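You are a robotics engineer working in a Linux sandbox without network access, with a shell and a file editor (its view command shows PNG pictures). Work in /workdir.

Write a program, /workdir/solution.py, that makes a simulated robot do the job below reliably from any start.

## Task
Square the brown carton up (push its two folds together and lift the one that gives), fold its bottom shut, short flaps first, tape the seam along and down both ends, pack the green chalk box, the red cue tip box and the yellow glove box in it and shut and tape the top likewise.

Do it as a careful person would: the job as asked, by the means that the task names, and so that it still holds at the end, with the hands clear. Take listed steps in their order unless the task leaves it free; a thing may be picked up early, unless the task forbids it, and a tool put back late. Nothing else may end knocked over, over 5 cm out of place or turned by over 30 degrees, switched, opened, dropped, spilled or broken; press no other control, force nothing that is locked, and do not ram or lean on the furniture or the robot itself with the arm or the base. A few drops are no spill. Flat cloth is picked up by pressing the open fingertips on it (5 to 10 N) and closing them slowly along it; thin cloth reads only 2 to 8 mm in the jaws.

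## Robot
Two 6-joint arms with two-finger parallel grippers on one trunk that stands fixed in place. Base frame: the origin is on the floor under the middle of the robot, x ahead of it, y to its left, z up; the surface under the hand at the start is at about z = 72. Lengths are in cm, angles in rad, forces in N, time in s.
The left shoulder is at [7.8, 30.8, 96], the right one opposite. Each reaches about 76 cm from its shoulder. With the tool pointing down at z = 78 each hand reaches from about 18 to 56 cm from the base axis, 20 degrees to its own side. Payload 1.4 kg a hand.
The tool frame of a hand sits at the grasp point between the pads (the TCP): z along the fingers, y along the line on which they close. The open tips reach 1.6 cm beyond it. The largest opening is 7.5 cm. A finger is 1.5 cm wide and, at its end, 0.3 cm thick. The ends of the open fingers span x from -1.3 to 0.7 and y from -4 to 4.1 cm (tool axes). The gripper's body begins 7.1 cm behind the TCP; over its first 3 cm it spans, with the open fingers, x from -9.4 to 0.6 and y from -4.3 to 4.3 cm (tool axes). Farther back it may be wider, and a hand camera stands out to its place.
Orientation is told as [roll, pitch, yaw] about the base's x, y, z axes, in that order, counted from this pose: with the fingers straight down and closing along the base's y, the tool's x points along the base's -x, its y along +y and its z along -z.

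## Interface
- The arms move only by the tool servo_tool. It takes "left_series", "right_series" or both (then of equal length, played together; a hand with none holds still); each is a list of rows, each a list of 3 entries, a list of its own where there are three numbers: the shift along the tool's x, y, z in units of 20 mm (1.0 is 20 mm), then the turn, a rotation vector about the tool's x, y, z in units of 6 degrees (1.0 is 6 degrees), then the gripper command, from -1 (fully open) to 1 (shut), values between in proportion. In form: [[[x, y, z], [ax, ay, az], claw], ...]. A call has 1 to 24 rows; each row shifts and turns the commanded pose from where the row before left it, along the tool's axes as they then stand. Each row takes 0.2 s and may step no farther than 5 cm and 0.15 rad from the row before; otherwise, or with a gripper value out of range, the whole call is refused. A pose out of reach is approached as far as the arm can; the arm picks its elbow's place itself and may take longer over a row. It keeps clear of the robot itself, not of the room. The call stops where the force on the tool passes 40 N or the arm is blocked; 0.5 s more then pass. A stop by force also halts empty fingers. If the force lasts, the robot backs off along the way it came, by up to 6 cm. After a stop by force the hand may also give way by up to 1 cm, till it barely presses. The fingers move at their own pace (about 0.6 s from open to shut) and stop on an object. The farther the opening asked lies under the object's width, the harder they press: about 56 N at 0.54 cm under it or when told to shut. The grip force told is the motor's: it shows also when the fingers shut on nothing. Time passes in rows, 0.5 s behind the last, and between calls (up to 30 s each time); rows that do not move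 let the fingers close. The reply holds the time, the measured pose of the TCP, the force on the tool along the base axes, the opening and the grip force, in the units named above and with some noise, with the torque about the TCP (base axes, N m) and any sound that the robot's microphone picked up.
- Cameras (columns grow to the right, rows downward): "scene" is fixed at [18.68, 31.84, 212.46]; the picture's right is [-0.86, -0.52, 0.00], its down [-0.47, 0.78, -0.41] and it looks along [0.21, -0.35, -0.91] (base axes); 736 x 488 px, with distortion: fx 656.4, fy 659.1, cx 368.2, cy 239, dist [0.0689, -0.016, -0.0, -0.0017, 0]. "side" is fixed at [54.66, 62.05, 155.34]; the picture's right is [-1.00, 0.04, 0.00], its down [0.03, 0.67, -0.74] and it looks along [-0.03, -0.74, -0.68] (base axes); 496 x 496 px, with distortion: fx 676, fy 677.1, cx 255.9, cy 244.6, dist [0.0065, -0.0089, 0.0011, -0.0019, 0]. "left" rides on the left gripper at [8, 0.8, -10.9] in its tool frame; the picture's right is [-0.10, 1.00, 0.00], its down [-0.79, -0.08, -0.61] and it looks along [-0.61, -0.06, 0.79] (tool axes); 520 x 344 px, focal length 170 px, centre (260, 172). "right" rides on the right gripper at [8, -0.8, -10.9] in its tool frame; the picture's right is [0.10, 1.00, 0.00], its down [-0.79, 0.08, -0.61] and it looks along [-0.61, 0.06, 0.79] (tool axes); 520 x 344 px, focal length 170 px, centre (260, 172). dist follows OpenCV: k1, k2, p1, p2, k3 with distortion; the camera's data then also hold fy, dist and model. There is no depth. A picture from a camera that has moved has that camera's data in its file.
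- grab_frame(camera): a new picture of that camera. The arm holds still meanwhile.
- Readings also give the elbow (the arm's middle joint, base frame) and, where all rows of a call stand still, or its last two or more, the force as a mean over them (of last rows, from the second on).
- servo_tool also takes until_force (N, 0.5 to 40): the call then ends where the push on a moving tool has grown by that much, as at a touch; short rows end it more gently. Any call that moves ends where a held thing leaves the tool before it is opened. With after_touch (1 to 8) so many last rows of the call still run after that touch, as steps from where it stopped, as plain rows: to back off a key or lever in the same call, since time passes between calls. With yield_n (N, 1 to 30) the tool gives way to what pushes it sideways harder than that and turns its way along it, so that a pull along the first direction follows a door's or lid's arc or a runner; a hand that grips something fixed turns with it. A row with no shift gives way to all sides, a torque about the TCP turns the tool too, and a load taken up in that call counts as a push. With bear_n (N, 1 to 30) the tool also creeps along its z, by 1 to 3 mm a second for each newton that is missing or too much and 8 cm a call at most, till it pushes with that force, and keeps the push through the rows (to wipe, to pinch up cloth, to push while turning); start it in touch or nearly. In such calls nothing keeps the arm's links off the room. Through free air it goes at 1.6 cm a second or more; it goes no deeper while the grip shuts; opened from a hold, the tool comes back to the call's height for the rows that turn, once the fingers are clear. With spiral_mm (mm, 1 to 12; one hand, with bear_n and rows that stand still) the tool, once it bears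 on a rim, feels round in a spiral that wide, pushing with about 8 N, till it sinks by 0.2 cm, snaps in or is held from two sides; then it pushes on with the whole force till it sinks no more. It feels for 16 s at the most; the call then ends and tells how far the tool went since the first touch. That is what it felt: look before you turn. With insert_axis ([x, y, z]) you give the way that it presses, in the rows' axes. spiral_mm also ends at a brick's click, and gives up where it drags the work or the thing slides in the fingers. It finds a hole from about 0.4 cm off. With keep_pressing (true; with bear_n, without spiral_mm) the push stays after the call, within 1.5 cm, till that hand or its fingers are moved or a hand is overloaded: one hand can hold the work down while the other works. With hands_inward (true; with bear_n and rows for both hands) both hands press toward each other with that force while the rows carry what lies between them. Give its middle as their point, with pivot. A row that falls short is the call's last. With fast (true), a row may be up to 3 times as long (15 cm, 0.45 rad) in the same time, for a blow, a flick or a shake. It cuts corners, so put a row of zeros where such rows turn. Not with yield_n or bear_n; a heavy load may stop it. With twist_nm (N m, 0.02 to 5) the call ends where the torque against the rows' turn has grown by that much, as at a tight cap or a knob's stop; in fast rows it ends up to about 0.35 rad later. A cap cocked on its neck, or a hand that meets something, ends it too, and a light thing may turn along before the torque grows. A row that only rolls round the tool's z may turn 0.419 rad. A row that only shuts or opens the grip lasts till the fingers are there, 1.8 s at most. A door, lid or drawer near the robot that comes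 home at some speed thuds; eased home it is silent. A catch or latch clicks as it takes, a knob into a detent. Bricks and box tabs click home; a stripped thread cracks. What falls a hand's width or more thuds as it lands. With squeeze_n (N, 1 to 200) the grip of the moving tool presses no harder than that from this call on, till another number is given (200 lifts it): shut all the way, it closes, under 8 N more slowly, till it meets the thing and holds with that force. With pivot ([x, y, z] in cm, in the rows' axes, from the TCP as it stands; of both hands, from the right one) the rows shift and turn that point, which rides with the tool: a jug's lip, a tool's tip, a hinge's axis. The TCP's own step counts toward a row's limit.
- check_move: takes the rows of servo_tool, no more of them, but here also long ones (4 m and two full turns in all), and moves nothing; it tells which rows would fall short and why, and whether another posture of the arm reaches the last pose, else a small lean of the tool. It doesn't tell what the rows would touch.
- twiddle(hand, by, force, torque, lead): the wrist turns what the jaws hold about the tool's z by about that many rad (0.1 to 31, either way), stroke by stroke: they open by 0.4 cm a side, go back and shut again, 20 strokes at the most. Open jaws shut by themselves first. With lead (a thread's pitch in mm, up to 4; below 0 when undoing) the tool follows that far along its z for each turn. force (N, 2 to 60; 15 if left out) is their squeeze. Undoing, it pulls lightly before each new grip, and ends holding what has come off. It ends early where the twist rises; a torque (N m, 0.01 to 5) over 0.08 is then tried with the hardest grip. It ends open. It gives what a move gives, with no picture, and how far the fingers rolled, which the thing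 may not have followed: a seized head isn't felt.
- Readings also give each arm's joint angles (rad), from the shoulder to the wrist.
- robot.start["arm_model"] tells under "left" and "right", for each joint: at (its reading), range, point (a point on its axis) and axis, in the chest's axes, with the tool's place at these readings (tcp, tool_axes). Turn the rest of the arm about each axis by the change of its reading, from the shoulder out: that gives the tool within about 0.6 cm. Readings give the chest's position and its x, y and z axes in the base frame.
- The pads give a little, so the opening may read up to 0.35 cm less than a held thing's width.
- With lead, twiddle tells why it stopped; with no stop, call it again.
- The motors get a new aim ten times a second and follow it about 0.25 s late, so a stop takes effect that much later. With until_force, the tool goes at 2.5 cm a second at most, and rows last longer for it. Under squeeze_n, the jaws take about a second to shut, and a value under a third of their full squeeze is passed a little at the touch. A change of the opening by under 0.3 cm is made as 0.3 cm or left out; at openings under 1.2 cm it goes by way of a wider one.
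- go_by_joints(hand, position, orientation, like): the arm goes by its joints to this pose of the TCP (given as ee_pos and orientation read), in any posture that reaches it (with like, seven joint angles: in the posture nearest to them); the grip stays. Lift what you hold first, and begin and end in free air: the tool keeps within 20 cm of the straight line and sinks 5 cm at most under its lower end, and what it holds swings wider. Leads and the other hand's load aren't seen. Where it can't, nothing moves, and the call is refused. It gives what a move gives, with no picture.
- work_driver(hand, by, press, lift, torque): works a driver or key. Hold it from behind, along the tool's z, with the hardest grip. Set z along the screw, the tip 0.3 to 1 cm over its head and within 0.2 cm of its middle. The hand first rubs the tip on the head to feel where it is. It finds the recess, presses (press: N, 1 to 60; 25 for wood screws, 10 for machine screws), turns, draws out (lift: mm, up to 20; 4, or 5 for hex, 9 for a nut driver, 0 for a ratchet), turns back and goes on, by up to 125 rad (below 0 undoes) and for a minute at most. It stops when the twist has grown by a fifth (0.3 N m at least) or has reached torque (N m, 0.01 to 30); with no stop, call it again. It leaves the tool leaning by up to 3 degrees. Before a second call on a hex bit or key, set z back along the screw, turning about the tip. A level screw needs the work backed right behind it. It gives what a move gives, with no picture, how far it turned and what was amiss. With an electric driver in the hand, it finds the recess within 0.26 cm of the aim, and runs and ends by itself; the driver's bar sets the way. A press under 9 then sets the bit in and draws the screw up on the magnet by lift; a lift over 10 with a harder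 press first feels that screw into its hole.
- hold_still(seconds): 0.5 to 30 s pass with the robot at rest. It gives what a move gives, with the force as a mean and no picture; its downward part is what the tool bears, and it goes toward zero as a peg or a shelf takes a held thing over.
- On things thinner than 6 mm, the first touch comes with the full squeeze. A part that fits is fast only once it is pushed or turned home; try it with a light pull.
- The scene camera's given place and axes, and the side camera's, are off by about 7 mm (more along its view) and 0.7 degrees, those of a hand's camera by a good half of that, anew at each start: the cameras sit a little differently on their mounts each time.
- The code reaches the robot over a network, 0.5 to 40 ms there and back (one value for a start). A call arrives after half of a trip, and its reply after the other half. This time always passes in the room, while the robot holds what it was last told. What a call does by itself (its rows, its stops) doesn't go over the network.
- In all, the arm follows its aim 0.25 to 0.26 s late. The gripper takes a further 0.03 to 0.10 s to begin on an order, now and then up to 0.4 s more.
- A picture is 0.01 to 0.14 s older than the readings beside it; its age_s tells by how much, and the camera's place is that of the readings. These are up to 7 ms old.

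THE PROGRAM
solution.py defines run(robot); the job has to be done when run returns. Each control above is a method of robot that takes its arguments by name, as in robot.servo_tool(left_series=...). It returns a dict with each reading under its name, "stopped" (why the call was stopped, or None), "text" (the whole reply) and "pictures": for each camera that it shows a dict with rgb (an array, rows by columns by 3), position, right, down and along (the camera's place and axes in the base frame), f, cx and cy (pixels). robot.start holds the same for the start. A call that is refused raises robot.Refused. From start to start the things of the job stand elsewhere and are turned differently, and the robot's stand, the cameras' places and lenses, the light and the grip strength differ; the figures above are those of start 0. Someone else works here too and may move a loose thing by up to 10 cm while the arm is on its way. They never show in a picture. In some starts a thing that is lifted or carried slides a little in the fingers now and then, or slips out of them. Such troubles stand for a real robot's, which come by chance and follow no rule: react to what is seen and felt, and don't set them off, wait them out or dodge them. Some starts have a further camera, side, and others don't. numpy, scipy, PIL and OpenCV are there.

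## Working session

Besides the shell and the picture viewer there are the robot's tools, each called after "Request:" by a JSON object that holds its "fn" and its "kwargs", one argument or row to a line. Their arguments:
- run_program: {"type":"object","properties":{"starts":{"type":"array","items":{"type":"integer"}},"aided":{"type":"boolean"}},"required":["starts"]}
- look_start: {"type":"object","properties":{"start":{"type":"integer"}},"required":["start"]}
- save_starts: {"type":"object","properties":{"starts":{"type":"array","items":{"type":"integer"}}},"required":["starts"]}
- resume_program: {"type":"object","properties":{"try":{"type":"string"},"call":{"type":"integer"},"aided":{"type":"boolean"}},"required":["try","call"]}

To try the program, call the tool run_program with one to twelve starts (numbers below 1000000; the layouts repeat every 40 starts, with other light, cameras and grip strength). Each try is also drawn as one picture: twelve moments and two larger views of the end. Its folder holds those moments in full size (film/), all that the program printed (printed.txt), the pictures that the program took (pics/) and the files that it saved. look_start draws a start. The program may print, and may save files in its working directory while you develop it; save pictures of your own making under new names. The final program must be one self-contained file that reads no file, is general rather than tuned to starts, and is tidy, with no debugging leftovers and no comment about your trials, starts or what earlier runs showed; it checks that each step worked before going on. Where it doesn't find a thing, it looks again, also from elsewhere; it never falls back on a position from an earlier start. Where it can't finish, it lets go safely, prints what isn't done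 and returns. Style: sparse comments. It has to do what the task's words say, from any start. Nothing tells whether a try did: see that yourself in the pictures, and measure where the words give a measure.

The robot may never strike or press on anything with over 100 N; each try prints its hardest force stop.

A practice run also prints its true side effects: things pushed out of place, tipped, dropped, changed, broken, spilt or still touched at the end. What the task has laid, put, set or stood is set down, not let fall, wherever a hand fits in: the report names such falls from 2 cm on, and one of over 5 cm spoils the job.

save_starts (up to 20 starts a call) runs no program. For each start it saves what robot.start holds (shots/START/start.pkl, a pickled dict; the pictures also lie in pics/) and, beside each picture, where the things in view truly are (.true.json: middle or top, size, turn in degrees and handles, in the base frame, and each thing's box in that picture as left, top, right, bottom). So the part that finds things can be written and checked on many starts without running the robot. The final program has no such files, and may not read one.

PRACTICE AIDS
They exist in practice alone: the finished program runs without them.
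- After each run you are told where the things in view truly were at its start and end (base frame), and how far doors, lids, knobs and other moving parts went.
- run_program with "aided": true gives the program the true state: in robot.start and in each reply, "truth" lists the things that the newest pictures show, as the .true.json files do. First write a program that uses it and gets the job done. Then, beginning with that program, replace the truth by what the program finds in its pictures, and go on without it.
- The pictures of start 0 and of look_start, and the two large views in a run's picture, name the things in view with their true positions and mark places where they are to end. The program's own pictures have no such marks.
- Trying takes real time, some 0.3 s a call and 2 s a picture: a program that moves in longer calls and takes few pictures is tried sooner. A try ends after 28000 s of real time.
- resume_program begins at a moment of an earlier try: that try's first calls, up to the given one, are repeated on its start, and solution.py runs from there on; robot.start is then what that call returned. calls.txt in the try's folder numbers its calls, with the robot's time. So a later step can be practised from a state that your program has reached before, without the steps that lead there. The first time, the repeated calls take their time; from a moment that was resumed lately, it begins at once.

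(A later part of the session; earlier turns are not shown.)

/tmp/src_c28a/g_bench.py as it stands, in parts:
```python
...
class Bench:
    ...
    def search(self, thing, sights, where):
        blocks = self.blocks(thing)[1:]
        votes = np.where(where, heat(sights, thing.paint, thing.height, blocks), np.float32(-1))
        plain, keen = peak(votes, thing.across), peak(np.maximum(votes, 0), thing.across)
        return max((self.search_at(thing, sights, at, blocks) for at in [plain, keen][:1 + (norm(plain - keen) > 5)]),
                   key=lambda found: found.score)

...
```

Request:
{"fn": "run_program", "kwargs": {
  "starts": [268,271,275,236,238,173,145,283,281,231],
  "aided": true
}}

```text
start 268: the program ran to its end; ended at 324 s after 172 calls; force stops 0; side effects: none; picture: runs/130_start268/film.png
truly, at the start (base frame, cm): brown carton middle [30.7, -6.8, 72.2], turned -137.0 degrees; green chalk box middle [43.7, 15.2, 73.4], turned 71.0 degrees; brown carton inside top [27.7, -3.5, 79.8], turned -137.0 degrees; red cue tip box middle [50.3, -0.6, 73.5], turned -171.0 degrees; yellow glove box middle [63.3, 4.1, 73.7], turned -8.0 degrees; brown carton left bottom flap middle [27.5, 1.8, 72.8], turned to 0.0 degrees (shut 90.0, open 0.0); brown carton front bottom flap middle [24.7, -0.3, 72.2], turned to 0.0 degrees (shut 90.0, open 0.0); brown carton left wall middle [33.3, -4.4, 72.8], turned to 2.0 degrees (shut 90.0, open 0.0); brown carton back wall middle [19.7, -17.0, 73.1], turned to 178.0 degrees (shut 90.0, open 0.0); brown carton back bottom flap middle [13.7, -10.5, 73.1], turned to 0.0 degrees (shut 90.0, open 0.0); brown carton front top flap middle [36.8, -13.3, 72.2], turned to 0.0 degrees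 (shut 90.0, open 0.0); brown carton left top flap middle [39.1, -10.6, 72.8], turned to 0.0 degrees (shut 90.0, open 0.0); brown carton back top flap middle [25.8, -23.5, 73.1], turned to 0.0 degrees (shut 90.0, open 0.0); carton leaflet middle [53.5, -33.5, 85.3], turned -141.0 degrees
truly, at the end (base frame, cm): brown carton middle [43.0, -3.8, 72.2], turned -132.0 degrees; green chalk box middle [43.3, 17.3, 73.4], turned 161.0 degrees; brown carton inside top [39.7, -0.8, 79.9], turned -132.0 degrees; red cue tip box middle [61.9, -10.5, 73.5], turned -171.0 degrees; yellow glove box middle [63.4, 4.2, 73.7], turned -9.0 degrees; brown carton back bottom flap middle [36.5, 2.1, 87.6], turned to -0.1 degrees (shut 90.0, open 0.0); brown carton left bottom flap middle [44.2, 10.1, 79.9], turned to 1.3 degrees (shut 90.0, open 0.0); brown carton right top flap middle [41.8, -17.8, 79.8], turned to -0.0 degrees (shut 90.0, open 0.0); brown carton right wall middle [35.5, -12.1, 79.9], turned to 89.9 degrees (shut 90.0, open 0.0); brown carton right bottom flap middle [29.2, -6.4, 79.8], turned to -0.0 degrees (shut 90.0, open 0.0); brown carton back wall middle [43.0, -3.8, 87.5], turned to 90.1 degrees (shut 90.0, open 0.0); carton leaflet middle [53.5, -33.5, 85.3], turned -141.0 degrees; brown carton back top flap middle [49.6, -9.8, 87.6], turned to -0.3 degrees (shut 90.0, open 0.0); brown carton left wall middle [50.6, 4.4, 79.9], turned to 89.9 degrees (shut 90.0, open 0.0); brown carton front bottom flap middle [36.5, 2.1, 72.2], turned to -0.0 degrees (shut 90.0, open 0.0); red tape gun middle [13.8, -44.3, 74.9], turned -22.0 degrees
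truly, parts that move: brown carton left bottom flap turns from 90 (shut) to 0 (open) degrees: 0 at the start, 0 to 2.5 on the way, 1.3 at the end; brown carton front bottom flap turns from 90 (shut) to 0 (open) degrees: 0 at the start, 0 to 1.9 on the way, -0 at the end; brown carton left wall turns from 90 (shut) to 0 (open) degrees: 2 at the start, 2 to 135 on the way, 89.9 at the end; brown carton back wall turns from 90 (shut) to 0 (open) degrees: 178 at the start, 45 to 178 on the way, 90.1 at the end; brown carton back bottom flap turns from 90 (shut) to 0 (open) degrees: 0 at the start, -0.1 to 0 on the way, -0.1 at the end; brown carton front top flap turns from 90 (shut) to 0 (open) degrees: 0 at the start, 0 to 0 on the way, 0 at the end; brown carton left top flap turns from 90 (shut) to 0 (open) degrees: 0 at the start, 0 to 2.8 on the way, 1.4 at the end; brown carton back top flap turns from 90 (shut) to 0 (open) degrees: 0 at the start, -0.3 to 0 on the way, -0.3 at the end
END t324

start 271: the program ran to its end; ended at 301 s after 138 calls; force stops 0; side effects: none; picture: runs/130_start271/film.png
truly, at the start (base frame, cm): brown carton middle [34.1, -11.4, 72.2], turned -141.0 degrees; green chalk box middle [43.1, 11.7, 73.4], turned -62.0 degrees; brown carton inside top [31.3, -7.9, 79.8], turned -141.0 degrees; red cue tip box middle [53.3, 2.3, 73.5], turned -23.0 degrees; yellow glove box middle [61.8, -6.3, 73.7], turned 73.0 degrees; brown carton front top flap middle [39.7, -18.3, 72.2], turned to 0.0 degrees (shut 90.0, open 0.0); brown carton back top flap middle [28.0, -27.7, 73.1], turned to 0.0 degrees (shut 90.0, open 0.0); brown carton left top flap middle [42.2, -15.8, 72.8], turned to 0.0 degrees (shut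 90.0, open 0.0); brown carton back wall middle [22.4, -20.7, 73.1], turned to 178.0 degrees (shut 90.0, open 0.0); brown carton left wall middle [36.9, -9.2, 72.8], turned to 2.0 degrees (shut 90.0, open 0.0); brown carton front bottom flap middle [28.6, -4.4, 72.2], turned to 0.0 degrees (shut 90.0, open 0.0); brown carton back bottom flap middle [16.9, -13.8, 73.1], turned to 0.0 degrees (shut 90.0, open 0.0); brown carton left bottom flap middle [31.6, -2.5, 72.8], turned to 0.0 degrees (shut 90.0, open 0.0); red tape gun middle [13.4, -37.9, 74.9], turned -60.0 degrees; carton leaflet middle [60.6, -38.9, 85.3], turned -143.0 degrees
truly, at the end (base frame, cm): brown carton middle [44.1, -17.5, 72.2], turned -130.0 degrees; green chalk box middle [43.1, 11.7, 73.4], turned -62.0 degrees; brown carton inside top [40.7, -14.7, 79.9], turned -130.0 degrees; red cue tip box middle [53.3, 2.3, 73.5], turned -23.0 degrees; yellow glove box middle [62.5, -5.4, 73.7], turned 73.0 degrees; brown carton left bottom flap middle [44.9, -3.5, 79.9], turned to 0.0 degrees (shut 90.0, open 0.0); brown carton back bottom flap middle [37.4, -11.7, 87.5], turned to 0.0 degrees (shut 90.0, open 0.0); red tape gun middle [13.4, -37.9, 74.9], turned -60.0 degrees; brown carton right wall middle [37.0, -26.0, 79.9], turned to 90.4 degrees (shut 90.0, open 0.0); brown carton right bottom flap middle [30.5, -20.5, 79.9], turned to -0.0 degrees (shut 90.0, open 0.0); brown carton right top flap middle [43.5, -31.5, 79.9], turned to -0.0 degrees (shut 90.0, open 0.0); brown carton front bottom flap middle [37.4, -11.8, 72.2], turned to -0.0 degrees (shut 90.0, open 0.0); brown carton left wall middle [51.4, -8.9, 79.9], turned to 90.4 degrees (shut 90.0, open 0.0); brown carton back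 wall middle [44.2, -17.4, 87.5], turned to 89.6 degrees (shut 90.0, open 0.0); brown carton back top flap middle [51.0, -23.2, 87.5], turned to 0.0 degrees (shut 90.0, open 0.0); brown carton left top flap middle [57.9, -14.4, 79.9], turned to 0.3 degrees (shut 90.0, open 0.0)
truly, parts that move: brown carton front top flap turns from 90 (shut) to 0 (open) degrees: 0 at the start, 0 to 0 on the way, 0 at the end; brown carton back top flap turns from 90 (shut) to 0 (open) degrees: 0 at the start, 0 to 0 on the way, 0 at the end; brown carton left top flap turns from 90 (shut) to 0 (open) degrees: 0 at the start, 0 to 0.3 on the way, 0.3 at the end; brown carton back wall turns from 90 (shut) to 0 (open) degrees: 178 at the start, 45 to 178 on the way, 89.6 at the end; brown carton left wall turns from 90 (shut) to 0 (open) degrees: 2 at the start, 2 to 135 on the way, 90.4 at the end; brown carton front bottom flap turns from 90 (shut) to 0 (open) degrees: 0 at the start, 0 to 0.3 on the way, -0 at the end; brown carton back bottom flap turns from 90 (shut) to 0 (open) degrees: 0 at the start, 0 to 0 on the way, 0 at the end; brown carton left bottom flap turns from 90 (shut) to 0 (open) degrees: 0 at the start, 0 to 0 on the way, 0 at the end
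END t301

start 275: the program ran to its end; ended at 236 s after 121 calls; force stops 0; side effects: none; picture: runs/130_start275/film.png
truly, at the start (base frame, cm): brown carton middle [38.5, -11.7, 72.2], turned -135.0 degrees; green chalk box middle [46.5, 18.0, 73.4], turned -167.0 degrees; brown carton inside top [35.4, -8.5, 79.8], turned -135.0 degrees; red cue tip box middle [65.9, -2.3, 73.5], turned -114.0 degrees; yellow glove box middle [52.9, 3.7, 73.7], turned -156.0 degrees; brown carton back wall middle [27.9, -22.3, 73.1], turned to 178.0 degrees (shut 90.0, open 0.0); brown carton left bottom flap middle [35.0, -3.2, 72.8], turned to 0.0 degrees (shut 90.0, open 0.0); brown carton back bottom flap middle [21.7, -16.0, 73.1], turned to 0.0 degrees (shut 90.0, open 0.0); brown carton front bottom flap middle [32.3, -5.4, 72.2], turned to 0.0 degrees (shut 90.0, open 0.0); brown carton back top flap middle [34.2, -28.5, 73.1], turned to 0.0 degrees (shut 90.0, open 0.0); brown carton left wall middle [41.0, -9.2, 72.8], turned to 2.0 degrees (shut 90.0, open 0.0); brown carton front top flap middle [44.8, -17.9, 72.2], turned to 0.0 degrees (shut 90.0, open 0.0); brown carton left top flap middle [47.0, -15.2, 72.8], turned to 0.0 degrees (shut 90.0, open 0.0); red tape gun middle [9.1, -35.2, 74.9], turned -45.0 degrees; carton leaflet middle [57.2, -40.9, 85.3], turned -135.0 degrees
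truly, at the end (base frame, cm): brown carton middle [43.4, -17.8, 72.2], turned -132.0 degrees; green chalk box middle [46.5, 18.0, 73.4], turned -167.0 degrees; brown carton inside top [40.1, -14.8, 79.9], turned -132.0 degrees; red cue tip box middle [65.9, -2.3, 73.5], turned -114.0 degrees; yellow glove box middle [52.9, 3.7, 73.7], turned -156.0 degrees; brown carton right wall middle [35.9, -26.1, 79.9], turned to 89.8 degrees (shut 90.0, open 0.0); red tape gun middle [9.1, -35.2, 74.9], turned -45.0 degrees; brown carton right top flap middle [42.2, -31.9, 79.8], turned to -0.0 degrees (shut 90.0, open 0.0); brown carton right bottom flap middle [29.6, -20.4, 79.8], turned to -0.0 degrees (shut 90.0, open 0.0); brown carton left bottom flap middle [44.7, -3.9, 79.9], turned to 0.0 degrees (shut 90.0, open 0.0); brown carton back wall middle [43.4, -17.9, 87.5], turned to 90.2 degrees (shut 90.0, open 0.0); brown carton back bottom flap middle [36.8, -11.9, 87.5], turned to 0.0 degrees (shut 90.0, open 0.0); brown carton back top flap middle [50.0, -23.9, 87.5], turned to 0.0 degrees (shut 90.0, open 0.0); carton leaflet middle [57.2, -40.9, 85.3], turned -135.0 degrees; brown carton front bottom flap middle [36.9, -11.9, 72.2], turned to -0.0 degrees (shut 90.0, open 0.0); brown carton left wall middle [50.9, -9.6, 79.9], turned to 89.8 degrees (shut 90.0, open 0.0)
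truly, parts that move: brown carton back wall turns from 90 (shut) to 0 (open) degrees: 178 at the start, 45 to 178 on the way, 90.2 at the end; brown carton left bottom flap turns from 90 (shut) to 0 (open) degrees: 0 at the start, 0 to 0 on the way, 0 at the end; brown carton back bottom flap turns from 90 (shut) to 0 (open) degrees: 0 at the start, 0 to 0 on the way, 0 at the end; brown carton front bottom flap turns from 90 (shut) to 0 (open) degrees: 0 at the start, 0 to 0 on the way, -0 at the end; brown carton back top flap turns from 90 (shut) to 0 (open) degrees: 0 at the start, 0 to 0 on the way, 0 at the end; brown carton left wall turns from 90 (shut) to 0 (open) degrees: 2 at the start, 2 to 135 on the way, 89.8 at the end; brown carton front top flap turns from 90 (shut) to 0 (open) degrees: 0 at the start, 0 to 0 on the way, 0 at the end; brown carton left top flap turns from 90 (shut) to 0 (open) degrees: 0 at the start, 0 to 0 on the way, 0 at the end
END t236

start 236: the program ran to its end; ended at 350 s after 175 calls; force stops 0; side effects: none; picture: runs/130_start236/film.png
truly, at the start (base frame, cm): brown carton middle [39.8, -19.3, 72.2], turned -144.0 degrees; green chalk box middle [48.5, 2.5, 73.4], turned 143.0 degrees; brown carton inside top [37.2, -15.7, 79.8], turned -144.0 degrees; red cue tip box middle [59.4, -10.9, 73.5], turned 78.0 degrees; yellow glove box middle [70.9, -17.2, 73.7], turned -11.0 degrees; brown carton back wall middle [27.8, -28.2, 73.1], turned to 178.0 degrees (shut 90.0, open 0.0); brown carton back bottom flap middle [22.5, -21.0, 73.1], turned to 0.0 degrees (shut 90.0, open 0.0); brown carton left bottom flap middle [37.6, -10.3, 72.8], turned to 0.0 degrees (shut 90.0, open 0.0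); brown carton back top flap middle [33.0, -35.3, 73.1], turned to 0.0 degrees (shut 90.0, open 0.0); brown carton front bottom flap middle [34.6, -12.1, 72.2], turned to 0.0 degrees (shut 90.0, open 0.0); brown carton left wall middle [42.7, -17.2, 72.8], turned to 2.0 degrees (shut 90.0, open 0.0); brown carton front top flap middle [45.1, -26.4, 72.2], turned to 0.0 degrees (shut 90.0, open 0.0); brown carton left top flap middle [47.7, -24.0, 72.8], turned to 0.0 degrees (shut 90.0, open 0.0); red tape gun middle [19.8, -50.8, 74.9], turned -60.0 degrees; carton leaflet middle [56.7, -56.7, 85.3], turned -142.0 degrees
truly, at the end (base frame, cm): brown carton middle [46.7, -11.4, 72.2], turned -120.0 degrees; green chalk box middle [55.0, -33.5, 73.4], turned -126.0 degrees; brown carton inside top [42.9, -9.2, 79.9], turned -120.0 degrees; red cue tip box middle [47.2, -42.1, 73.5], turned 33.0 degrees; yellow glove box middle [70.9, -17.2, 73.7], turned -11.0 degrees; brown carton left bottom flap middle [45.0, 2.5, 79.9], turned to 0.0 degrees (shut 90.0, open 0.0); red tape gun middle [19.8, -50.8, 74.9], turned -60.0 degrees; brown carton back bottom flap middle [39.0, -6.9, 87.5], turned to 0.0 degrees (shut 90.0, open 0.0); brown carton right wall middle [41.0, -21.1, 79.9], turned to 89.9 degrees (shut 90.0, open 0.0); brown carton right bottom flap middle [33.7, -16.8, 79.9], turned to -0.0 degrees (shut 90.0, open 0.0); brown carton left wall middle [52.4, -1.8, 79.9], turned to 89.9 degrees (shut 90.0, open 0.0); brown carton right top flap middle [48.3, -25.4, 79.8], turned to -0.0 degrees (shut 90.0, open 0.0); brown carton front bottom flap middle [39.0, -6.9, 72.2], turned to -0.0 degrees (shut 90.0, open 0.0); brown carton back wall middle [46.7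, -11.4, 87.5], turned to 90.1 degrees (shut 90.0, open 0.0); brown carton left top flap middle [59.7, -6.1, 79.9], turned to 0.0 degrees (shut 90.0, open 0.0); carton leaflet middle [56.7, -56.7, 85.3], turned -142.0 degrees
truly, parts that move: brown carton back wall turns from 90 (shut) to 0 (open) degrees: 178 at the start, 45 to 178 on the way, 90.1 at the end; brown carton back bottom flap turns from 90 (shut) to 0 (open) degrees: 0 at the start, 0 to 0 on the way, 0 at the end; brown carton left bottom flap turns from 90 (shut) to 0 (open) degrees: 0 at the start, 0 to 0 on the way, 0 at the end; brown carton back top flap turns from 90 (shut) to 0 (open) degrees: 0 at the start, 0 to 0.1 on the way, 0.1 at the end; brown carton front bottom flap turns from 90 (shut) to 0 (open) degrees: 0 at the start, 0 to 0 on the way, -0 at the end; brown carton left wall turns from 90 (shut) to 0 (open) degrees: 2 at the start, 2 to 135 on the way, 89.9 at the end; brown carton front top flap turns from 90 (shut) to 0 (open) degrees: 0 at the start, 0 to 0 on the way, 0 at the end; brown carton left top flap turns from 90 (shut) to 0 (open) degrees: 0 at the start, 0 to 0 on the way, 0 at the end
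END t349

start 238: the program ran to its end; ended at 257 s after 133 calls; force stops 0; side effects: none; picture: runs/130_start238/film.png
truly, at the start (base frame, cm): brown carton middle [33.1, -2.6, 72.2], turned -123.0 degrees; green chalk box middle [46.8, 14.9, 73.4], turned -79.0 degrees; brown carton inside top [29.4, -0.2, 79.8], turned -123.0 degrees; red cue tip box middle [60.6, 9.8, 73.5], turned -77.0 degrees; yellow glove box middle [54.8, -7.7, 73.7], turned 135.0 degrees; brown carton back top flap middle [32.5, -20.0, 73.1], turned to 0.0 degrees (shut 90.0, open 0.0); brown carton front top flap middle [40.6, -7.4, 72.2], turned to 0.0 degrees (shut 90.0, open 0.0); brown carton back wall middle [25.0, -15.2, 73.1], turned to 178.0 degrees (shut 90.0, open 0.0); brown carton left top flap middle [42.2, -4.3, 72.8], turned to 0.0 degrees (shut 90.0, open 0.0); brown carton left bottom flap middle [27.9, 4.9, 72.8], turned to 0.0 degrees (shut 90.0, open 0.0); brown carton left wall middle [35.0, 0.3, 72.8], turned to 2.0 degrees (shut 90.0, open 0.0); brown carton front bottom flap middle [25.7, 2.2, 72.2], turned to 0.0 degrees (shut 90.0, open 0.0); brown carton back bottom flap middle [17.5, -10.4, 73.1], turned to 0.0 degrees (shut 90.0, open 0.0); red tape gun middle [19.0, -32.5, 74.9], turned -36.0 degrees; carton leaflet middle [62.1, -29.9, 85.3], turned -131.0 degrees
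truly, at the end (base frame, cm): brown carton middle [46.4, -8.9, 72.2], turned -123.0 degrees; green chalk box middle [46.8, 14.9, 73.4], turned -79.0 degrees; brown carton inside top [42.7, -6.4, 79.9], turned -123.0 degrees; red cue tip box middle [60.6, 9.8, 73.5], turned -77.0 degrees; yellow glove box middle [69.6, 0.1, 73.7], turned 133.0 degrees; red tape gun middle [19.0, -32.5, 74.9], turned -36.0 degrees; brown carton back bottom flap middle [39.0, -4.0, 87.5], turned to 0.0 degrees (shut 90.0, open 0.0); brown carton right wall middle [40.3, -18.2, 79.9], turned to 90.2 degrees (shut 90.0, open 0.0); brown carton right bottom flap middle [33.2, -13.6, 79.9], turned to -0.0 degrees (shut 90.0, open 0.0); brown carton right top flap middle [47.4, -22.9, 79.9], turned to -0.0 degrees (shut 90.0, open 0.0); brown carton back wall middle [46.4, -8.8, 87.5], turned to 89.8 degrees (shut 90.0, open 0.0); brown carton left bottom flap middle [45.4, 5.2, 79.9], turned to 0.0 degrees (shut 90.0, open 0.0); brown carton back top flap middle [53.9, -13.7, 87.6], turned to -0.1 degrees (shut 90.0, open 0.0); brown carton front bottom flap middle [39.0, -4.0, 72.2], turned to -0.0 degrees (shut 90.0, open 0.0); carton leaflet middle [62.1, -29.9, 85.3], turned -131.0 degrees; brown carton left wall middle [52.5, 0.5, 79.9], turned to 90.2 degrees (shut 90.0, open 0.0)
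truly, parts that move: brown carton back top flap turns from 90 (shut) to 0 (open) degrees: 0 at the start, -0.1 to 0 on the way, -0.1 at the end; brown carton front top flap turns from 90 (shut) to 0 (open) degrees: 0 at the start, 0 to 0 on the way, 0 at the end; brown carton back wall turns from 90 (shut) to 0 (open) degrees: 178 at the start, 45 to 178 on the way, 89.8 at the end; brown carton left top flap turns from 90 (shut) to 0 (open) degrees: 0 at the start, 0 to 0 on the way, 0 at the end; brown carton left bottom flap turns from 90 (shut) to 0 (open) degrees: 0 at the start, 0 to 0 on the way, 0 at the end; brown carton left wall turns from 90 (shut) to 0 (open) degrees: 2 at the start, 2 to 135 on the way, 90.2 at the end; brown carton front bottom flap turns from 90 (shut) to 0 (open) degrees: 0 at the start, 0 to 0 on the way, -0 at the end; brown carton back bottom flap turns from 90 (shut) to 0 (open) degrees: 0 at the start, 0 to 0 on the way, 0 at the end
END t257

start 173: the program ran to its end; ended at 374 s after 178 calls; force stops 0; side effects: none; picture: runs/130_start173/film.png
truly, at the start (base frame, cm): brown carton middle [36.6, -1.5, 72.2], turned -145.0 degrees; green chalk box middle [44.5, 18.3, 73.4], turned 23.0 degrees; brown carton inside top [34.0, 2.2, 79.8], turned -145.0 degrees; red cue tip box middle [66.0, 6.2, 73.5], turned 132.0 degrees; yellow glove box middle [56.1, 4.8, 73.7], turned 129.0 degrees; brown carton back wall middle [24.3, -10.1, 73.1], turned to 178.0 degrees (shut 90.0, open 0.0); brown carton back bottom flap middle [19.2, -2.8, 73.1], turned to 0.0 degrees (shut 90.0, open 0.0); brown carton back top flap middle [29.3, -17.4, 73.1], turned to 0.0 degrees (shut 90.0, open 0.0);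 brown carton left bottom flap middle [34.6, 7.5, 72.8], turned to 0.0 degrees (shut 90.0, open 0.0); brown carton front bottom flap middle [31.5, 5.8, 72.2], turned to 0.0 degrees (shut 90.0, open 0.0); brown carton left wall middle [39.5, 0.5, 72.8], turned to 2.0 degrees (shut 90.0, open 0.0); brown carton front top flap middle [41.6, -8.8, 72.2], turned to 0.0 degrees (shut 90.0, open 0.0); brown carton left top flap middle [44.3, -6.5, 72.8], turned to 0.0 degrees (shut 90.0, open 0.0); red tape gun middle [10.9, -32.0, 74.9], turned -23.0 degrees; carton leaflet middle [50.0, -39.2, 85.3], turned -136.0 degrees
truly, at the end (base frame, cm): brown carton middle [43.4, -4.3, 72.2], turned -123.0 degrees; green chalk box middle [44.5, 18.4, 73.4], turned 23.0 degrees; brown carton inside top [39.6, -1.9, 79.9], turned -123.0 degrees; red cue tip box middle [66.0, 6.2, 73.5], turned 132.0 degrees; yellow glove box middle [65.0, -8.4, 73.7], turned 128.0 degrees; brown carton left bottom flap middle [42.3, 9.7, 79.9], turned to 0.5 degrees (shut 90.0, open 0.0); brown carton back bottom flap middle [35.9, 0.5, 87.5], turned to 0.0 degrees (shut 90.0, open 0.0); brown carton left wall middle [49.5, 5.1, 79.9], turned to 90.1 degrees (shut 90.0, open 0.0); brown carton front bottom flap middle [35.9, 0.5, 72.2], turned to -0.0 degrees (shut 90.0, open 0.0); brown carton right bottom flap middle [30.2, -9.1, 79.9], turned to 0.0 degrees (shut 90.0, open 0.0); brown carton back wall middle [43.4, -4.3, 87.5], turned to 89.9 degrees (shut 90.0, open 0.0); brown carton right wall middle [37.3, -13.7, 79.9], turned to 90.1 degrees (shut 90.0, open 0.0); red tape gun middle [10.9, -32.0, 74.9], turned -23.0 degrees; brown carton right top flap middle [44.4, -18.3, 79.9],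 turned to -0.0 degrees (shut 90.0, open 0.0); brown carton left top flap middle [56.6, 0.4, 79.9], turned to 0.0 degrees (shut 90.0, open 0.0); brown carton back top flap middle [50.9, -9.1, 87.5], turned to 0.0 degrees (shut 90.0, open 0.0)
truly, parts that move: brown carton back wall turns from 90 (shut) to 0 (open) degrees: 178 at the start, 45 to 178 on the way, 89.9 at the end; brown carton back bottom flap turns from 90 (shut) to 0 (open) degrees: 0 at the start, 0 to 0 on the way, 0 at the end; brown carton back top flap turns from 90 (shut) to 0 (open) degrees: 0 at the start, 0 to 0 on the way, 0 at the end; brown carton left bottom flap turns from 90 (shut) to 0 (open) degrees: 0 at the start, 0 to 0.5 on the way, 0.5 at the end; brown carton front bottom flap turns from 90 (shut) to 0 (open) degrees: 0 at the start, 0 to 0 on the way, -0 at the end; brown carton left wall turns from 90 (shut) to 0 (open) degrees: 2 at the start, 2 to 135 on the way, 90.1 at the end; brown carton front top flap turns from 90 (shut) to 0 (open) degrees: 0 at the start, 0 to 0 on the way, 0 at the end; brown carton left top flap turns from 90 (shut) to 0 (open) degrees: 0 at the start, 0 to 0 on the way, 0 at the end
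END t374

start 145: the program ran to its end; ended at 292 s after 155 calls; force stops 0; side effects: none; picture: runs/130_start145/film.png
truly, at the start (base frame, cm): brown carton middle [41.0, -1.2, 72.2], turned -159.0 degrees; green chalk box middle [50.0, 24.9, 73.4], turned -124.0 degrees; brown carton inside top [39.5, 2.9, 79.8], turned -159.0 degrees; red cue tip box middle [53.5, 13.4, 73.5], turned -44.0 degrees; yellow glove box middle [65.6, 6.3, 73.7], turned 175.0 degrees; brown carton back top flap middle [30.1, -14.8, 73.1], turned to 0.0 degrees (shut 90.0, open 0.0); brown carton back wall middle [27.0, -6.5, 73.1], turned to 178.0 degrees (shut 90.0, open 0.0); brown carton back bottom flap middle [23.9, 1.8, 73.1], turned to 0.0 degrees (shut 90.0, open 0.0); brown carton front top flap middle [44.1, -9.6, 72.2], turned to 0.0 degrees (shut 90.0, open 0.0); brown carton left bottom flap middle [41.3, 7.9, 72.8], turned to 0.0 degrees (shut 90.0, open 0.0); brown carton front bottom flap middle [37.9, 7.1, 72.2], turned to 0.0 degrees (shut 90.0, open 0.0); brown carton left top flap middle [47.3, -8.0, 72.8], turned to 0.0 degrees (shut 90.0, open 0.0); brown carton left wall middle [44.3, 0.0, 72.8], turned to 2.0 degrees (shut 90.0, open 0.0); red tape gun middle [21.1, -37.3, 74.9], turned -40.0 degrees; carton leaflet middle [64.6, -28.8, 85.3], turned -147.0 degrees
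truly, at the end (base frame, cm): brown carton middle [45.6, -1.2, 72.2], turned -140.0 degrees; green chalk box middle [50.0, 24.9, 73.4], turned -124.0 degrees; brown carton inside top [42.7, 2.3, 79.9], turned -140.0 degrees; red cue tip box middle [59.3, 20.1, 73.5], turned -44.0 degrees; yellow glove box middle [65.9, 6.5, 73.7], turned 175.0 degrees; brown carton back bottom flap middle [40.0, 5.7, 87.5], turned to 0.0 degrees (shut 90.0, open 0.0); brown carton left bottom flap middle [48.7, 12.5, 79.9], turned to 1.3 degrees (shut 90.0, open 0.0); brown carton right bottom flap middle [31.6, -1.8, 79.9], turned to -0.0 degrees (shut 90.0, open 0.0); brown carton right wall middle [37.1, -8.3, 79.9], turned to 90.4 degrees (shut 90.0, open 0.0); brown carton right top flap middle [42.5, -14.8, 79.9], turned to -0.0 degrees (shut 90.0, open 0.0); brown carton front bottom flap middle [39.9, 5.7, 72.2], turned to -0.0 degrees (shut 90.0, open 0.0); brown carton back wall middle [45.7, -1.1, 87.5], turned to 89.6 degrees (shut 90.0, open 0.0); brown carton back top flap middle [51.4, -7.9, 87.5], turned to 0.0 degrees (shut 90.0, open 0.0); brown carton left wall middle [54.2, 6.1, 79.9], turned to 90.4 degrees (shut 90.0, open 0.0); red tape gun middle [21.1, -37.3, 74.9], turned -40.0 degrees; brown carton front top flap middle [51.3, -8.0, 72.2], turned to 0.2 degrees (shut 90.0, open 0.0)
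truly, parts that move: brown carton back top flap turns from 90 (shut) to 0 (open) degrees: 0 at the start, 0 to 0 on the way, 0 at the end; brown carton back wall turns from 90 (shut) to 0 (open) degrees: 178 at the start, 45 to 178 on the way, 89.6 at the end; brown carton back bottom flap turns from 90 (shut) to 0 (open) degrees: 0 at the start, 0 to 0 on the way, 0 at the end; brown carton front top flap turns from 90 (shut) to 0 (open) degrees: 0 at the start, 0 to 0.2 on the way, 0.2 at the end; brown carton left bottom flap turns from 90 (shut) to 0 (open) degrees: 0 at the start, 0 to 1.3 on the way, 1.3 at the end; brown carton front bottom flap turns from 90 (shut) to 0 (open) degrees: 0 at the start, 0 to 1.7 on the way, -0 at the end; brown carton left top flap turns from 90 (shut) to 0 (open) degrees: 0 at the start, 0 to 0 on the way, 0 at the end; brown carton left wall turns from 90 (shut) to 0 (open) degrees: 2 at the start, 2 to 135 on the way, 90.4 at the end
END t292

start 283: the program ran to its end; ended at 401 s after 188 calls; force stops 0; side effects: none; picture: runs/130_start283/film.png
truly, at the start (base frame, cm): brown carton middle [43.2, -15.0, 72.2], turned -128.0 degrees; green chalk box middle [35.1, 9.1, 73.4], turned 68.0 degrees; brown carton inside top [39.7, -12.3, 79.8], turned -128.0 degrees; red cue tip box middle [50.9, 2.1, 73.5], turned 148.0 degrees; yellow glove box middle [65.2, -8.0, 73.7], turned 109.0 degrees; brown carton back bottom flap middle [26.9, -21.3, 73.1], turned to 0.0 degrees (shut 90.0, open 0.0); brown carton back wall middle [33.9, -26.8, 73.1], turned to 178.0 degrees (shut 90.0, open 0.0); brown carton front bottom flap middle [36.2, -9.5, 72.2], turned to 0.0 degrees (shut 90.0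, open 0.0); brown carton left bottom flap middle [38.7, -7.0, 72.8], turned to 0.0 degrees (shut 90.0, open 0.0); brown carton left wall middle [45.4, -12.3, 72.8], turned to 2.0 degrees (shut 90.0, open 0.0); brown carton back top flap middle [40.8, -32.3, 73.1], turned to 0.0 degrees (shut 90.0, open 0.0); brown carton front top flap middle [50.2, -20.6, 72.2], turned to 0.0 degrees (shut 90.0, open 0.0); brown carton left top flap middle [52.0, -17.6, 72.8], turned to 0.0 degrees (shut 90.0, open 0.0); carton leaflet middle [55.9, -42.1, 85.3], turned -136.0 degrees; red tape gun middle [15.5, -43.2, 74.9], turned -37.0 degrees
truly, at the end (base frame, cm): brown carton middle [44.1, -13.1, 72.2], turned -122.0 degrees; green chalk box middle [35.1, 9.1, 73.4], turned 68.0 degrees; brown carton inside top [40.3, -10.8, 79.9], turned -122.0 degrees; red cue tip box middle [46.0, 10.0, 73.5], turned 147.0 degrees; yellow glove box middle [65.3, -7.9, 73.7], turned 109.0 degrees; brown carton left bottom flap middle [42.7, 0.9, 79.9], turned to 0.0 degrees (shut 90.0, open 0.0); brown carton back bottom flap middle [36.5, -8.4, 87.5], turned to 0.0 degrees (shut 90.0, open 0.0); brown carton right wall middle [38.2, -22.6, 79.9], turned to 90.1 degrees (shut 90.0, open 0.0); brown carton right bottom flap middle [31.0, -18.2, 79.9], turned to 0.0 degrees (shut 90.0, open 0.0); red tape gun middle [15.5, -43.2, 74.9], turned -37.0 degrees; brown carton right top flap middle [45.5, -27.1, 79.9], turned to -0.0 degrees (shut 90.0, open 0.0); brown carton left wall middle [49.9, -3.6, 79.9], turned to 90.1 degrees (shut 90.0, open 0.0); brown carton front bottom flap middle [36.5, -8.5, 72.2], turned to -0.0 degrees (shut 90.0, open 0.0); brown carton back wall middle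 [44.1, -13.1, 87.5], turned to 89.9 degrees (shut 90.0, open 0.0); brown carton back top flap middle [51.6, -17.7, 87.5], turned to 0.0 degrees (shut 90.0, open 0.0); carton leaflet middle [55.9, -42.1, 85.3], turned -136.0 degrees
truly, parts that move: brown carton back bottom flap turns from 90 (shut) to 0 (open) degrees: 0 at the start, 0 to 0 on the way, 0 at the end; brown carton back wall turns from 90 (shut) to 0 (open) degrees: 178 at the start, 45 to 178 on the way, 89.9 at the end; brown carton front bottom flap turns from 90 (shut) to 0 (open) degrees: 0 at the start, 0 to 0 on the way, -0 at the end; brown carton left bottom flap turns from 90 (shut) to 0 (open) degrees: 0 at the start, 0 to 0 on the way, 0 at the end; brown carton left wall turns from 90 (shut) to 0 (open) degrees: 2 at the start, 2 to 135 on the way, 90.1 at the end; brown carton back top flap turns from 90 (shut) to 0 (open) degrees: 0 at the start, 0 to 0 on the way, 0 at the end; brown carton front top flap turns from 90 (shut) to 0 (open) degrees: 0 at the start, 0 to 0 on the way, 0 at the end; brown carton left top flap turns from 90 (shut) to 0 (open) degrees: 0 at the start, 0 to 1 on the way, 1 at the end
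END t401

start 281: the program ran to its end; ended at 272 s after 136 calls; force stops 0; side effects: none; picture: runs/130_start281/film.png
truly, at the start (base frame, cm): brown carton middle [45.4, -18.8, 72.2], turned -119.0 degrees; green chalk box middle [56.8, 6.6, 73.4], turned -8.0 degrees; brown carton inside top [41.5, -16.7, 79.8], turned -119.0 degrees; red cue tip box middle [64.3, -4.2, 73.5], turned -147.0 degrees; yellow glove box middle [75.7, -15.9, 73.7], turned 136.0 degrees; brown carton back wall middle [38.3, -32.0, 73.1], turned to 178.0 degrees (shut 90.0, open 0.0); brown carton back bottom flap middle [30.5, -27.7, 73.1], turned to 0.0 degrees (shut 90.0, open 0.0); brown carton back top flap middle [46.1, -36.2, 73.1], turned to 0.0 degrees (shut 90.0, open 0.0); brown carton left wall middle [47.1, -15.7, 72.8], turned to 2.0 degrees (shut 90.0, open 0.0); brown carton front bottom flap middle [37.6, -14.6, 72.2], turned to 0.0 degrees (shut 90.0, open 0.0); brown carton front top flap middle [53.2, -23.1, 72.2], turned to 0.0 degrees (shut 90.0, open 0.0); brown carton left bottom flap middle [39.6, -11.7, 72.8], turned to 0.0 degrees (shut 90.0, open 0.0); brown carton left top flap middle [54.6, -19.8, 72.8], turned to 0.0 degrees (shut 90.0, open 0.0); red tape gun middle [22.0, -46.0, 74.9], turned -46.0 degrees; carton leaflet middle [61.0, -54.1, 85.3], turned -150.0 degrees
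truly, at the end (base frame, cm): brown carton middle [44.2, -14.6, 72.2], turned -122.0 degrees; green chalk box middle [56.8, 6.6, 73.4], turned -8.0 degrees; brown carton inside top [40.4, -12.3, 79.9], turned -122.0 degrees; red cue tip box middle [64.3, -4.2, 73.5], turned -147.0 degrees; yellow glove box middle [75.7, -15.9, 73.7], turned 136.0 degrees; brown carton left bottom flap middle [43.0, -0.6, 79.9], turned to 0.0 degrees (shut 90.0, open 0.0); brown carton back bottom flap middle [36.7, -9.9, 87.5], turned to 0.0 degrees (shut 90.0, open 0.0); brown carton right wall middle [38.2, -24.1, 79.9], turned to 90.1 degrees (shut 90.0, open 0.0); red tape gun middle [22.0, -46.0, 74.9], turned -46.0 degrees; brown carton right bottom flap middle [31.0, -19.5, 79.9], turned to -0.0 degrees (shut 90.0, open 0.0); brown carton right top flap middle [45.4, -28.6, 79.9], turned to -0.0 degrees (shut 90.0, open 0.0); brown carton left wall middle [50.2, -5.2, 79.9], turned to 90.1 degrees (shut 90.0, open 0.0); brown carton front bottom flap middle [36.7, -9.9, 72.2], turned to -0.0 degrees (shut 90.0, open 0.0); brown carton back wall middle [44.2, -14.6, 87.5], turned to 89.9 degrees (shut 90.0, open 0.0); brown carton back top flap middle [51.7, -19.3, 87.5], turned to 0.0 degrees (shut 90.0, open 0.0); brown carton left top flap middle [57.4, -9.7, 79.9], turned to 0.0 degrees (shut 90.0, open 0.0)
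truly, parts that move: brown carton back wall turns from 90 (shut) to 0 (open) degrees: 178 at the start, 45 to 178 on the way, 89.9 at the end; brown carton back bottom flap turns from 90 (shut) to 0 (open) degrees: 0 at the start, 0 to 0 on the way, 0 at the end; brown carton back top flap turns from 90 (shut) to 0 (open) degrees: 0 at the start, 0 to 0 on the way, 0 at the end; brown carton left wall turns from 90 (shut) to 0 (open) degrees: 2 at the start, 2 to 135 on the way, 90.1 at the end; brown carton front bottom flap turns from 90 (shut) to 0 (open) degrees: 0 at the start, 0 to 0.2 on the way, -0 at the end; brown carton front top flap turns from 90 (shut) to 0 (open) degrees: 0 at the start, 0 to 0.2 on the way, 0.2 at the end; brown carton left bottom flap turns from 90 (shut) to 0 (open) degrees: 0 at the start, 0 to 0 on the way, 0 at the end; brown carton left top flap turns from 90 (shut) to 0 (open) degrees: 0 at the start, 0 to 0 on the way, 0 at the end
END t272

start 231: the program ran to its end; ended at 291 s after 136 calls; force stops 0; side effects: none; picture: runs/130_start231/film.png
truly, at the start (base frame, cm): brown carton middle [34.1, -11.4, 72.2], turned -141.0 degrees; green chalk box middle [43.1, 11.7, 73.4], turned -62.0 degrees; brown carton inside top [31.3, -7.9, 79.8], turned -141.0 degrees; red cue tip box middle [53.3, 2.3, 73.5], turned -23.0 degrees; yellow glove box middle [61.8, -6.3, 73.7], turned 73.0 degrees; brown carton left bottom flap middle [31.6, -2.5, 72.8], turned to 0.0 degrees (shut 90.0, open 0.0); brown carton front top flap middle [39.7, -18.3, 72.2], turned to 0.0 degrees (shut 90.0, open 0.0); brown carton left top flap middle [42.2, -15.8, 72.8], turned to 0.0 degrees (shut 90.0, open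 0.0); brown carton front bottom flap middle [28.6, -4.4, 72.2], turned to 0.0 degrees (shut 90.0, open 0.0); brown carton back top flap middle [28.0, -27.7, 73.1], turned to 0.0 degrees (shut 90.0, open 0.0); brown carton left wall middle [36.9, -9.2, 72.8], turned to 2.0 degrees (shut 90.0, open 0.0); brown carton back wall middle [22.4, -20.7, 73.1], turned to 178.0 degrees (shut 90.0, open 0.0); brown carton back bottom flap middle [16.9, -13.8, 73.1], turned to 0.0 degrees (shut 90.0, open 0.0); carton leaflet middle [60.6, -38.9, 85.3], turned -143.0 degrees; red tape gun middle [13.4, -37.9, 74.9], turned -60.0 degrees
truly, at the end (base frame, cm): brown carton middle [44.1, -17.7, 72.2], turned -132.0 degrees; green chalk box middle [43.1, 11.7, 73.4], turned -62.0 degrees; brown carton inside top [40.8, -14.7, 79.9], turned -132.0 degrees; red cue tip box middle [53.3, 2.3, 73.5], turned -23.0 degrees; yellow glove box middle [62.4, -5.6, 73.7], turned 73.0 degrees; brown carton right wall middle [36.7, -25.9, 79.9], turned to 90.3 degrees (shut 90.0, open 0.0); red tape gun middle [13.4, -37.9, 74.9], turned -60.0 degrees; brown carton right top flap middle [42.9, -31.6, 79.9], turned to -0.0 degrees (shut 90.0, open 0.0); brown carton right bottom flap middle [30.4, -20.2, 79.9], turned to -0.0 degrees (shut 90.0, open 0.0); brown carton back bottom flap middle [37.6, -11.6, 87.5], turned to 0.0 degrees (shut 90.0, open 0.0); brown carton back wall middle [44.2, -17.6, 87.5], turned to 89.7 degrees (shut 90.0, open 0.0); brown carton left bottom flap middle [45.4, -3.6, 79.9], turned to 0.0 degrees (shut 90.0, open 0.0); brown carton back top flap middle [50.8, -23.6, 87.5], turned to 0.4 degrees (shut 90.0, open 0.0); brown carton left wall middle [51.7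, -9.4, 79.9], turned to 90.3 degrees (shut 90.0, open 0.0); brown carton front top flap middle [50.7, -23.6, 72.2], turned to 0.0 degrees (shut 90.0, open 0.0); brown carton front bottom flap middle [37.6, -11.7, 72.2], turned to -0.0 degrees (shut 90.0, open 0.0)
truly, parts that move: brown carton left bottom flap turns from 90 (shut) to 0 (open) degrees: 0 at the start, 0 to 0 on the way, 0 at the end; brown carton front top flap turns from 90 (shut) to 0 (open) degrees: 0 at the start, 0 to 0 on the way, 0 at the end; brown carton left top flap turns from 90 (shut) to 0 (open) degrees: 0 at the start, 0 to 0.5 on the way, 0.5 at the end; brown carton front bottom flap turns from 90 (shut) to 0 (open) degrees: 0 at the start, 0 to 0.1 on the way, -0 at the end; brown carton back top flap turns from 90 (shut) to 0 (open) degrees: 0 at the start, 0 to 0.4 on the way, 0.4 at the end; brown carton left wall turns from 90 (shut) to 0 (open) degrees: 2 at the start, 2 to 135 on the way, 90.3 at the end; brown carton back wall turns from 90 (shut) to 0 (open) degrees: 178 at the start, 45 to 178 on the way, 89.7 at the end; brown carton back bottom flap turns from 90 (shut) to 0 (open) degrees: 0 at the start, 0 to 0 on the way, 0 at the end
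END t291
```

```bash
cd /workdir; dev/py - <<'E'
import re,glob
for d in sorted(glob.glob('/workdir/runs/130_*')):
    out=[d[-3:]]
    for l in open(d+'/trace.txt'):
        m=re.search(r'PR a(\d+) f(\d+) th([\d.]+) tilt([\d.]+).*giv(-?[\d.]+)',l)
        if m: out.append('%s/%s:%.0f%s(%.1f)'%(m[1],m[2],float(m[3]),'t%.0f'%float(m[4]) if float(m[4]) else '',float(m[5])))
        elif 'PR end' in l: out.append('end'+re.search(r'th([\d.]+)',l)[1])
        elif 'TROUBLE' in l: out.append('TROUBLE '+l.split('TROUBLE')[1][:14]+'\n    ')
        elif 'ACT dragging' in l: out.append('D')
    print(' '.join(out))
E
```

```text
145 D D 11/13:2t2(0.0) 11/17:2t2(0.2) 11/22:8(0.6) 14/13:11(0.1) 20/12:16(0.4) 30/10:27(0.8) 40/9:37(1.5) 55/8:63(4.5) 70/7:82t1(7.7) 82/5:85t1(8.1) end35.6
173 D D D 11/13:2t3(-0.0) 11/17:2t3(0.1) 11/22:11(0.5) 14/13:12(0.2) 20/12:18(0.4) 30/10:29(0.9) 40/9:40(1.8) 55/8:59(4.2) 70/7:76(6.8) 82/5:86(8.7) end36.0
231 D D 11/13:8(0.1) 14/13:11(0.2) 20/12:17(0.5) 30/10:28(0.9) 40/9:42t1(1.9) 55/8:60t1(4.1) 70/7:77t1(6.7) 82/5:90t2(9.1) end37.6
236 D D 11/13:9(0.2) 14/13:12(0.3) 20/12:17(0.4) 30/10:30(1.0) 40/9:43(2.1) 55/8:64(4.7) 70/7:78t1(7.1) 82/5:84t1(8.0) end34.9
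238 D 11/13:8(0.1) 14/13:11(0.2) 20/12:17(0.2) 30/10:29(0.9) 40/9:42(1.9) 55/8:60(4.1) 70/7:76(6.7) 82/5:88(8.8) end36.8
268 D D 11/13:8(0.1) 14/13:10(0.2) 20/12:16(0.4) 30/10:29(1.1) 40/9:41(2.0) 55/8:64(5.0) 70/7:80t1(7.5) 82/5:89t1(9.3) end36.3
271 D D 11/13:2t3(0.1) 11/17:9(0.4) 14/13:12(0.2) 20/12:18(0.4) 30/10:30t1(0.9) 40/9:42t1(1.9) 55/8:63t1(4.5) 70/7:79t1(7.1) 82/5:91t1(9.3) end37.6
275 D 11/13:8(0.1) 14/13:11(0.2) 20/12:17(0.2) 30/10:29(0.8) 40/9:40(1.6) 55/8:60(4.0) 70/7:77(6.5) 82/5:88t1(8.7) end36.3
281 D D 11/13:8(0.0) 14/13:11(0.1) 20/12:17(0.3) 30/10:28(0.8) 40/9:39(1.7) 55/8:64(5.1) 70/7:78(7.7) 82/5:87t1(9.6) end36.7
283 D D D 11/13:2t3(0.1) 11/17:10(0.4) 14/13:12(0.1) 20/12:18(0.3) 30/10:30(1.0) 40/9:42(2.1) 55/8:63t1(4.7) 70/7:78t1(7.0) 82/5:88t1(9.0) end36.3
```

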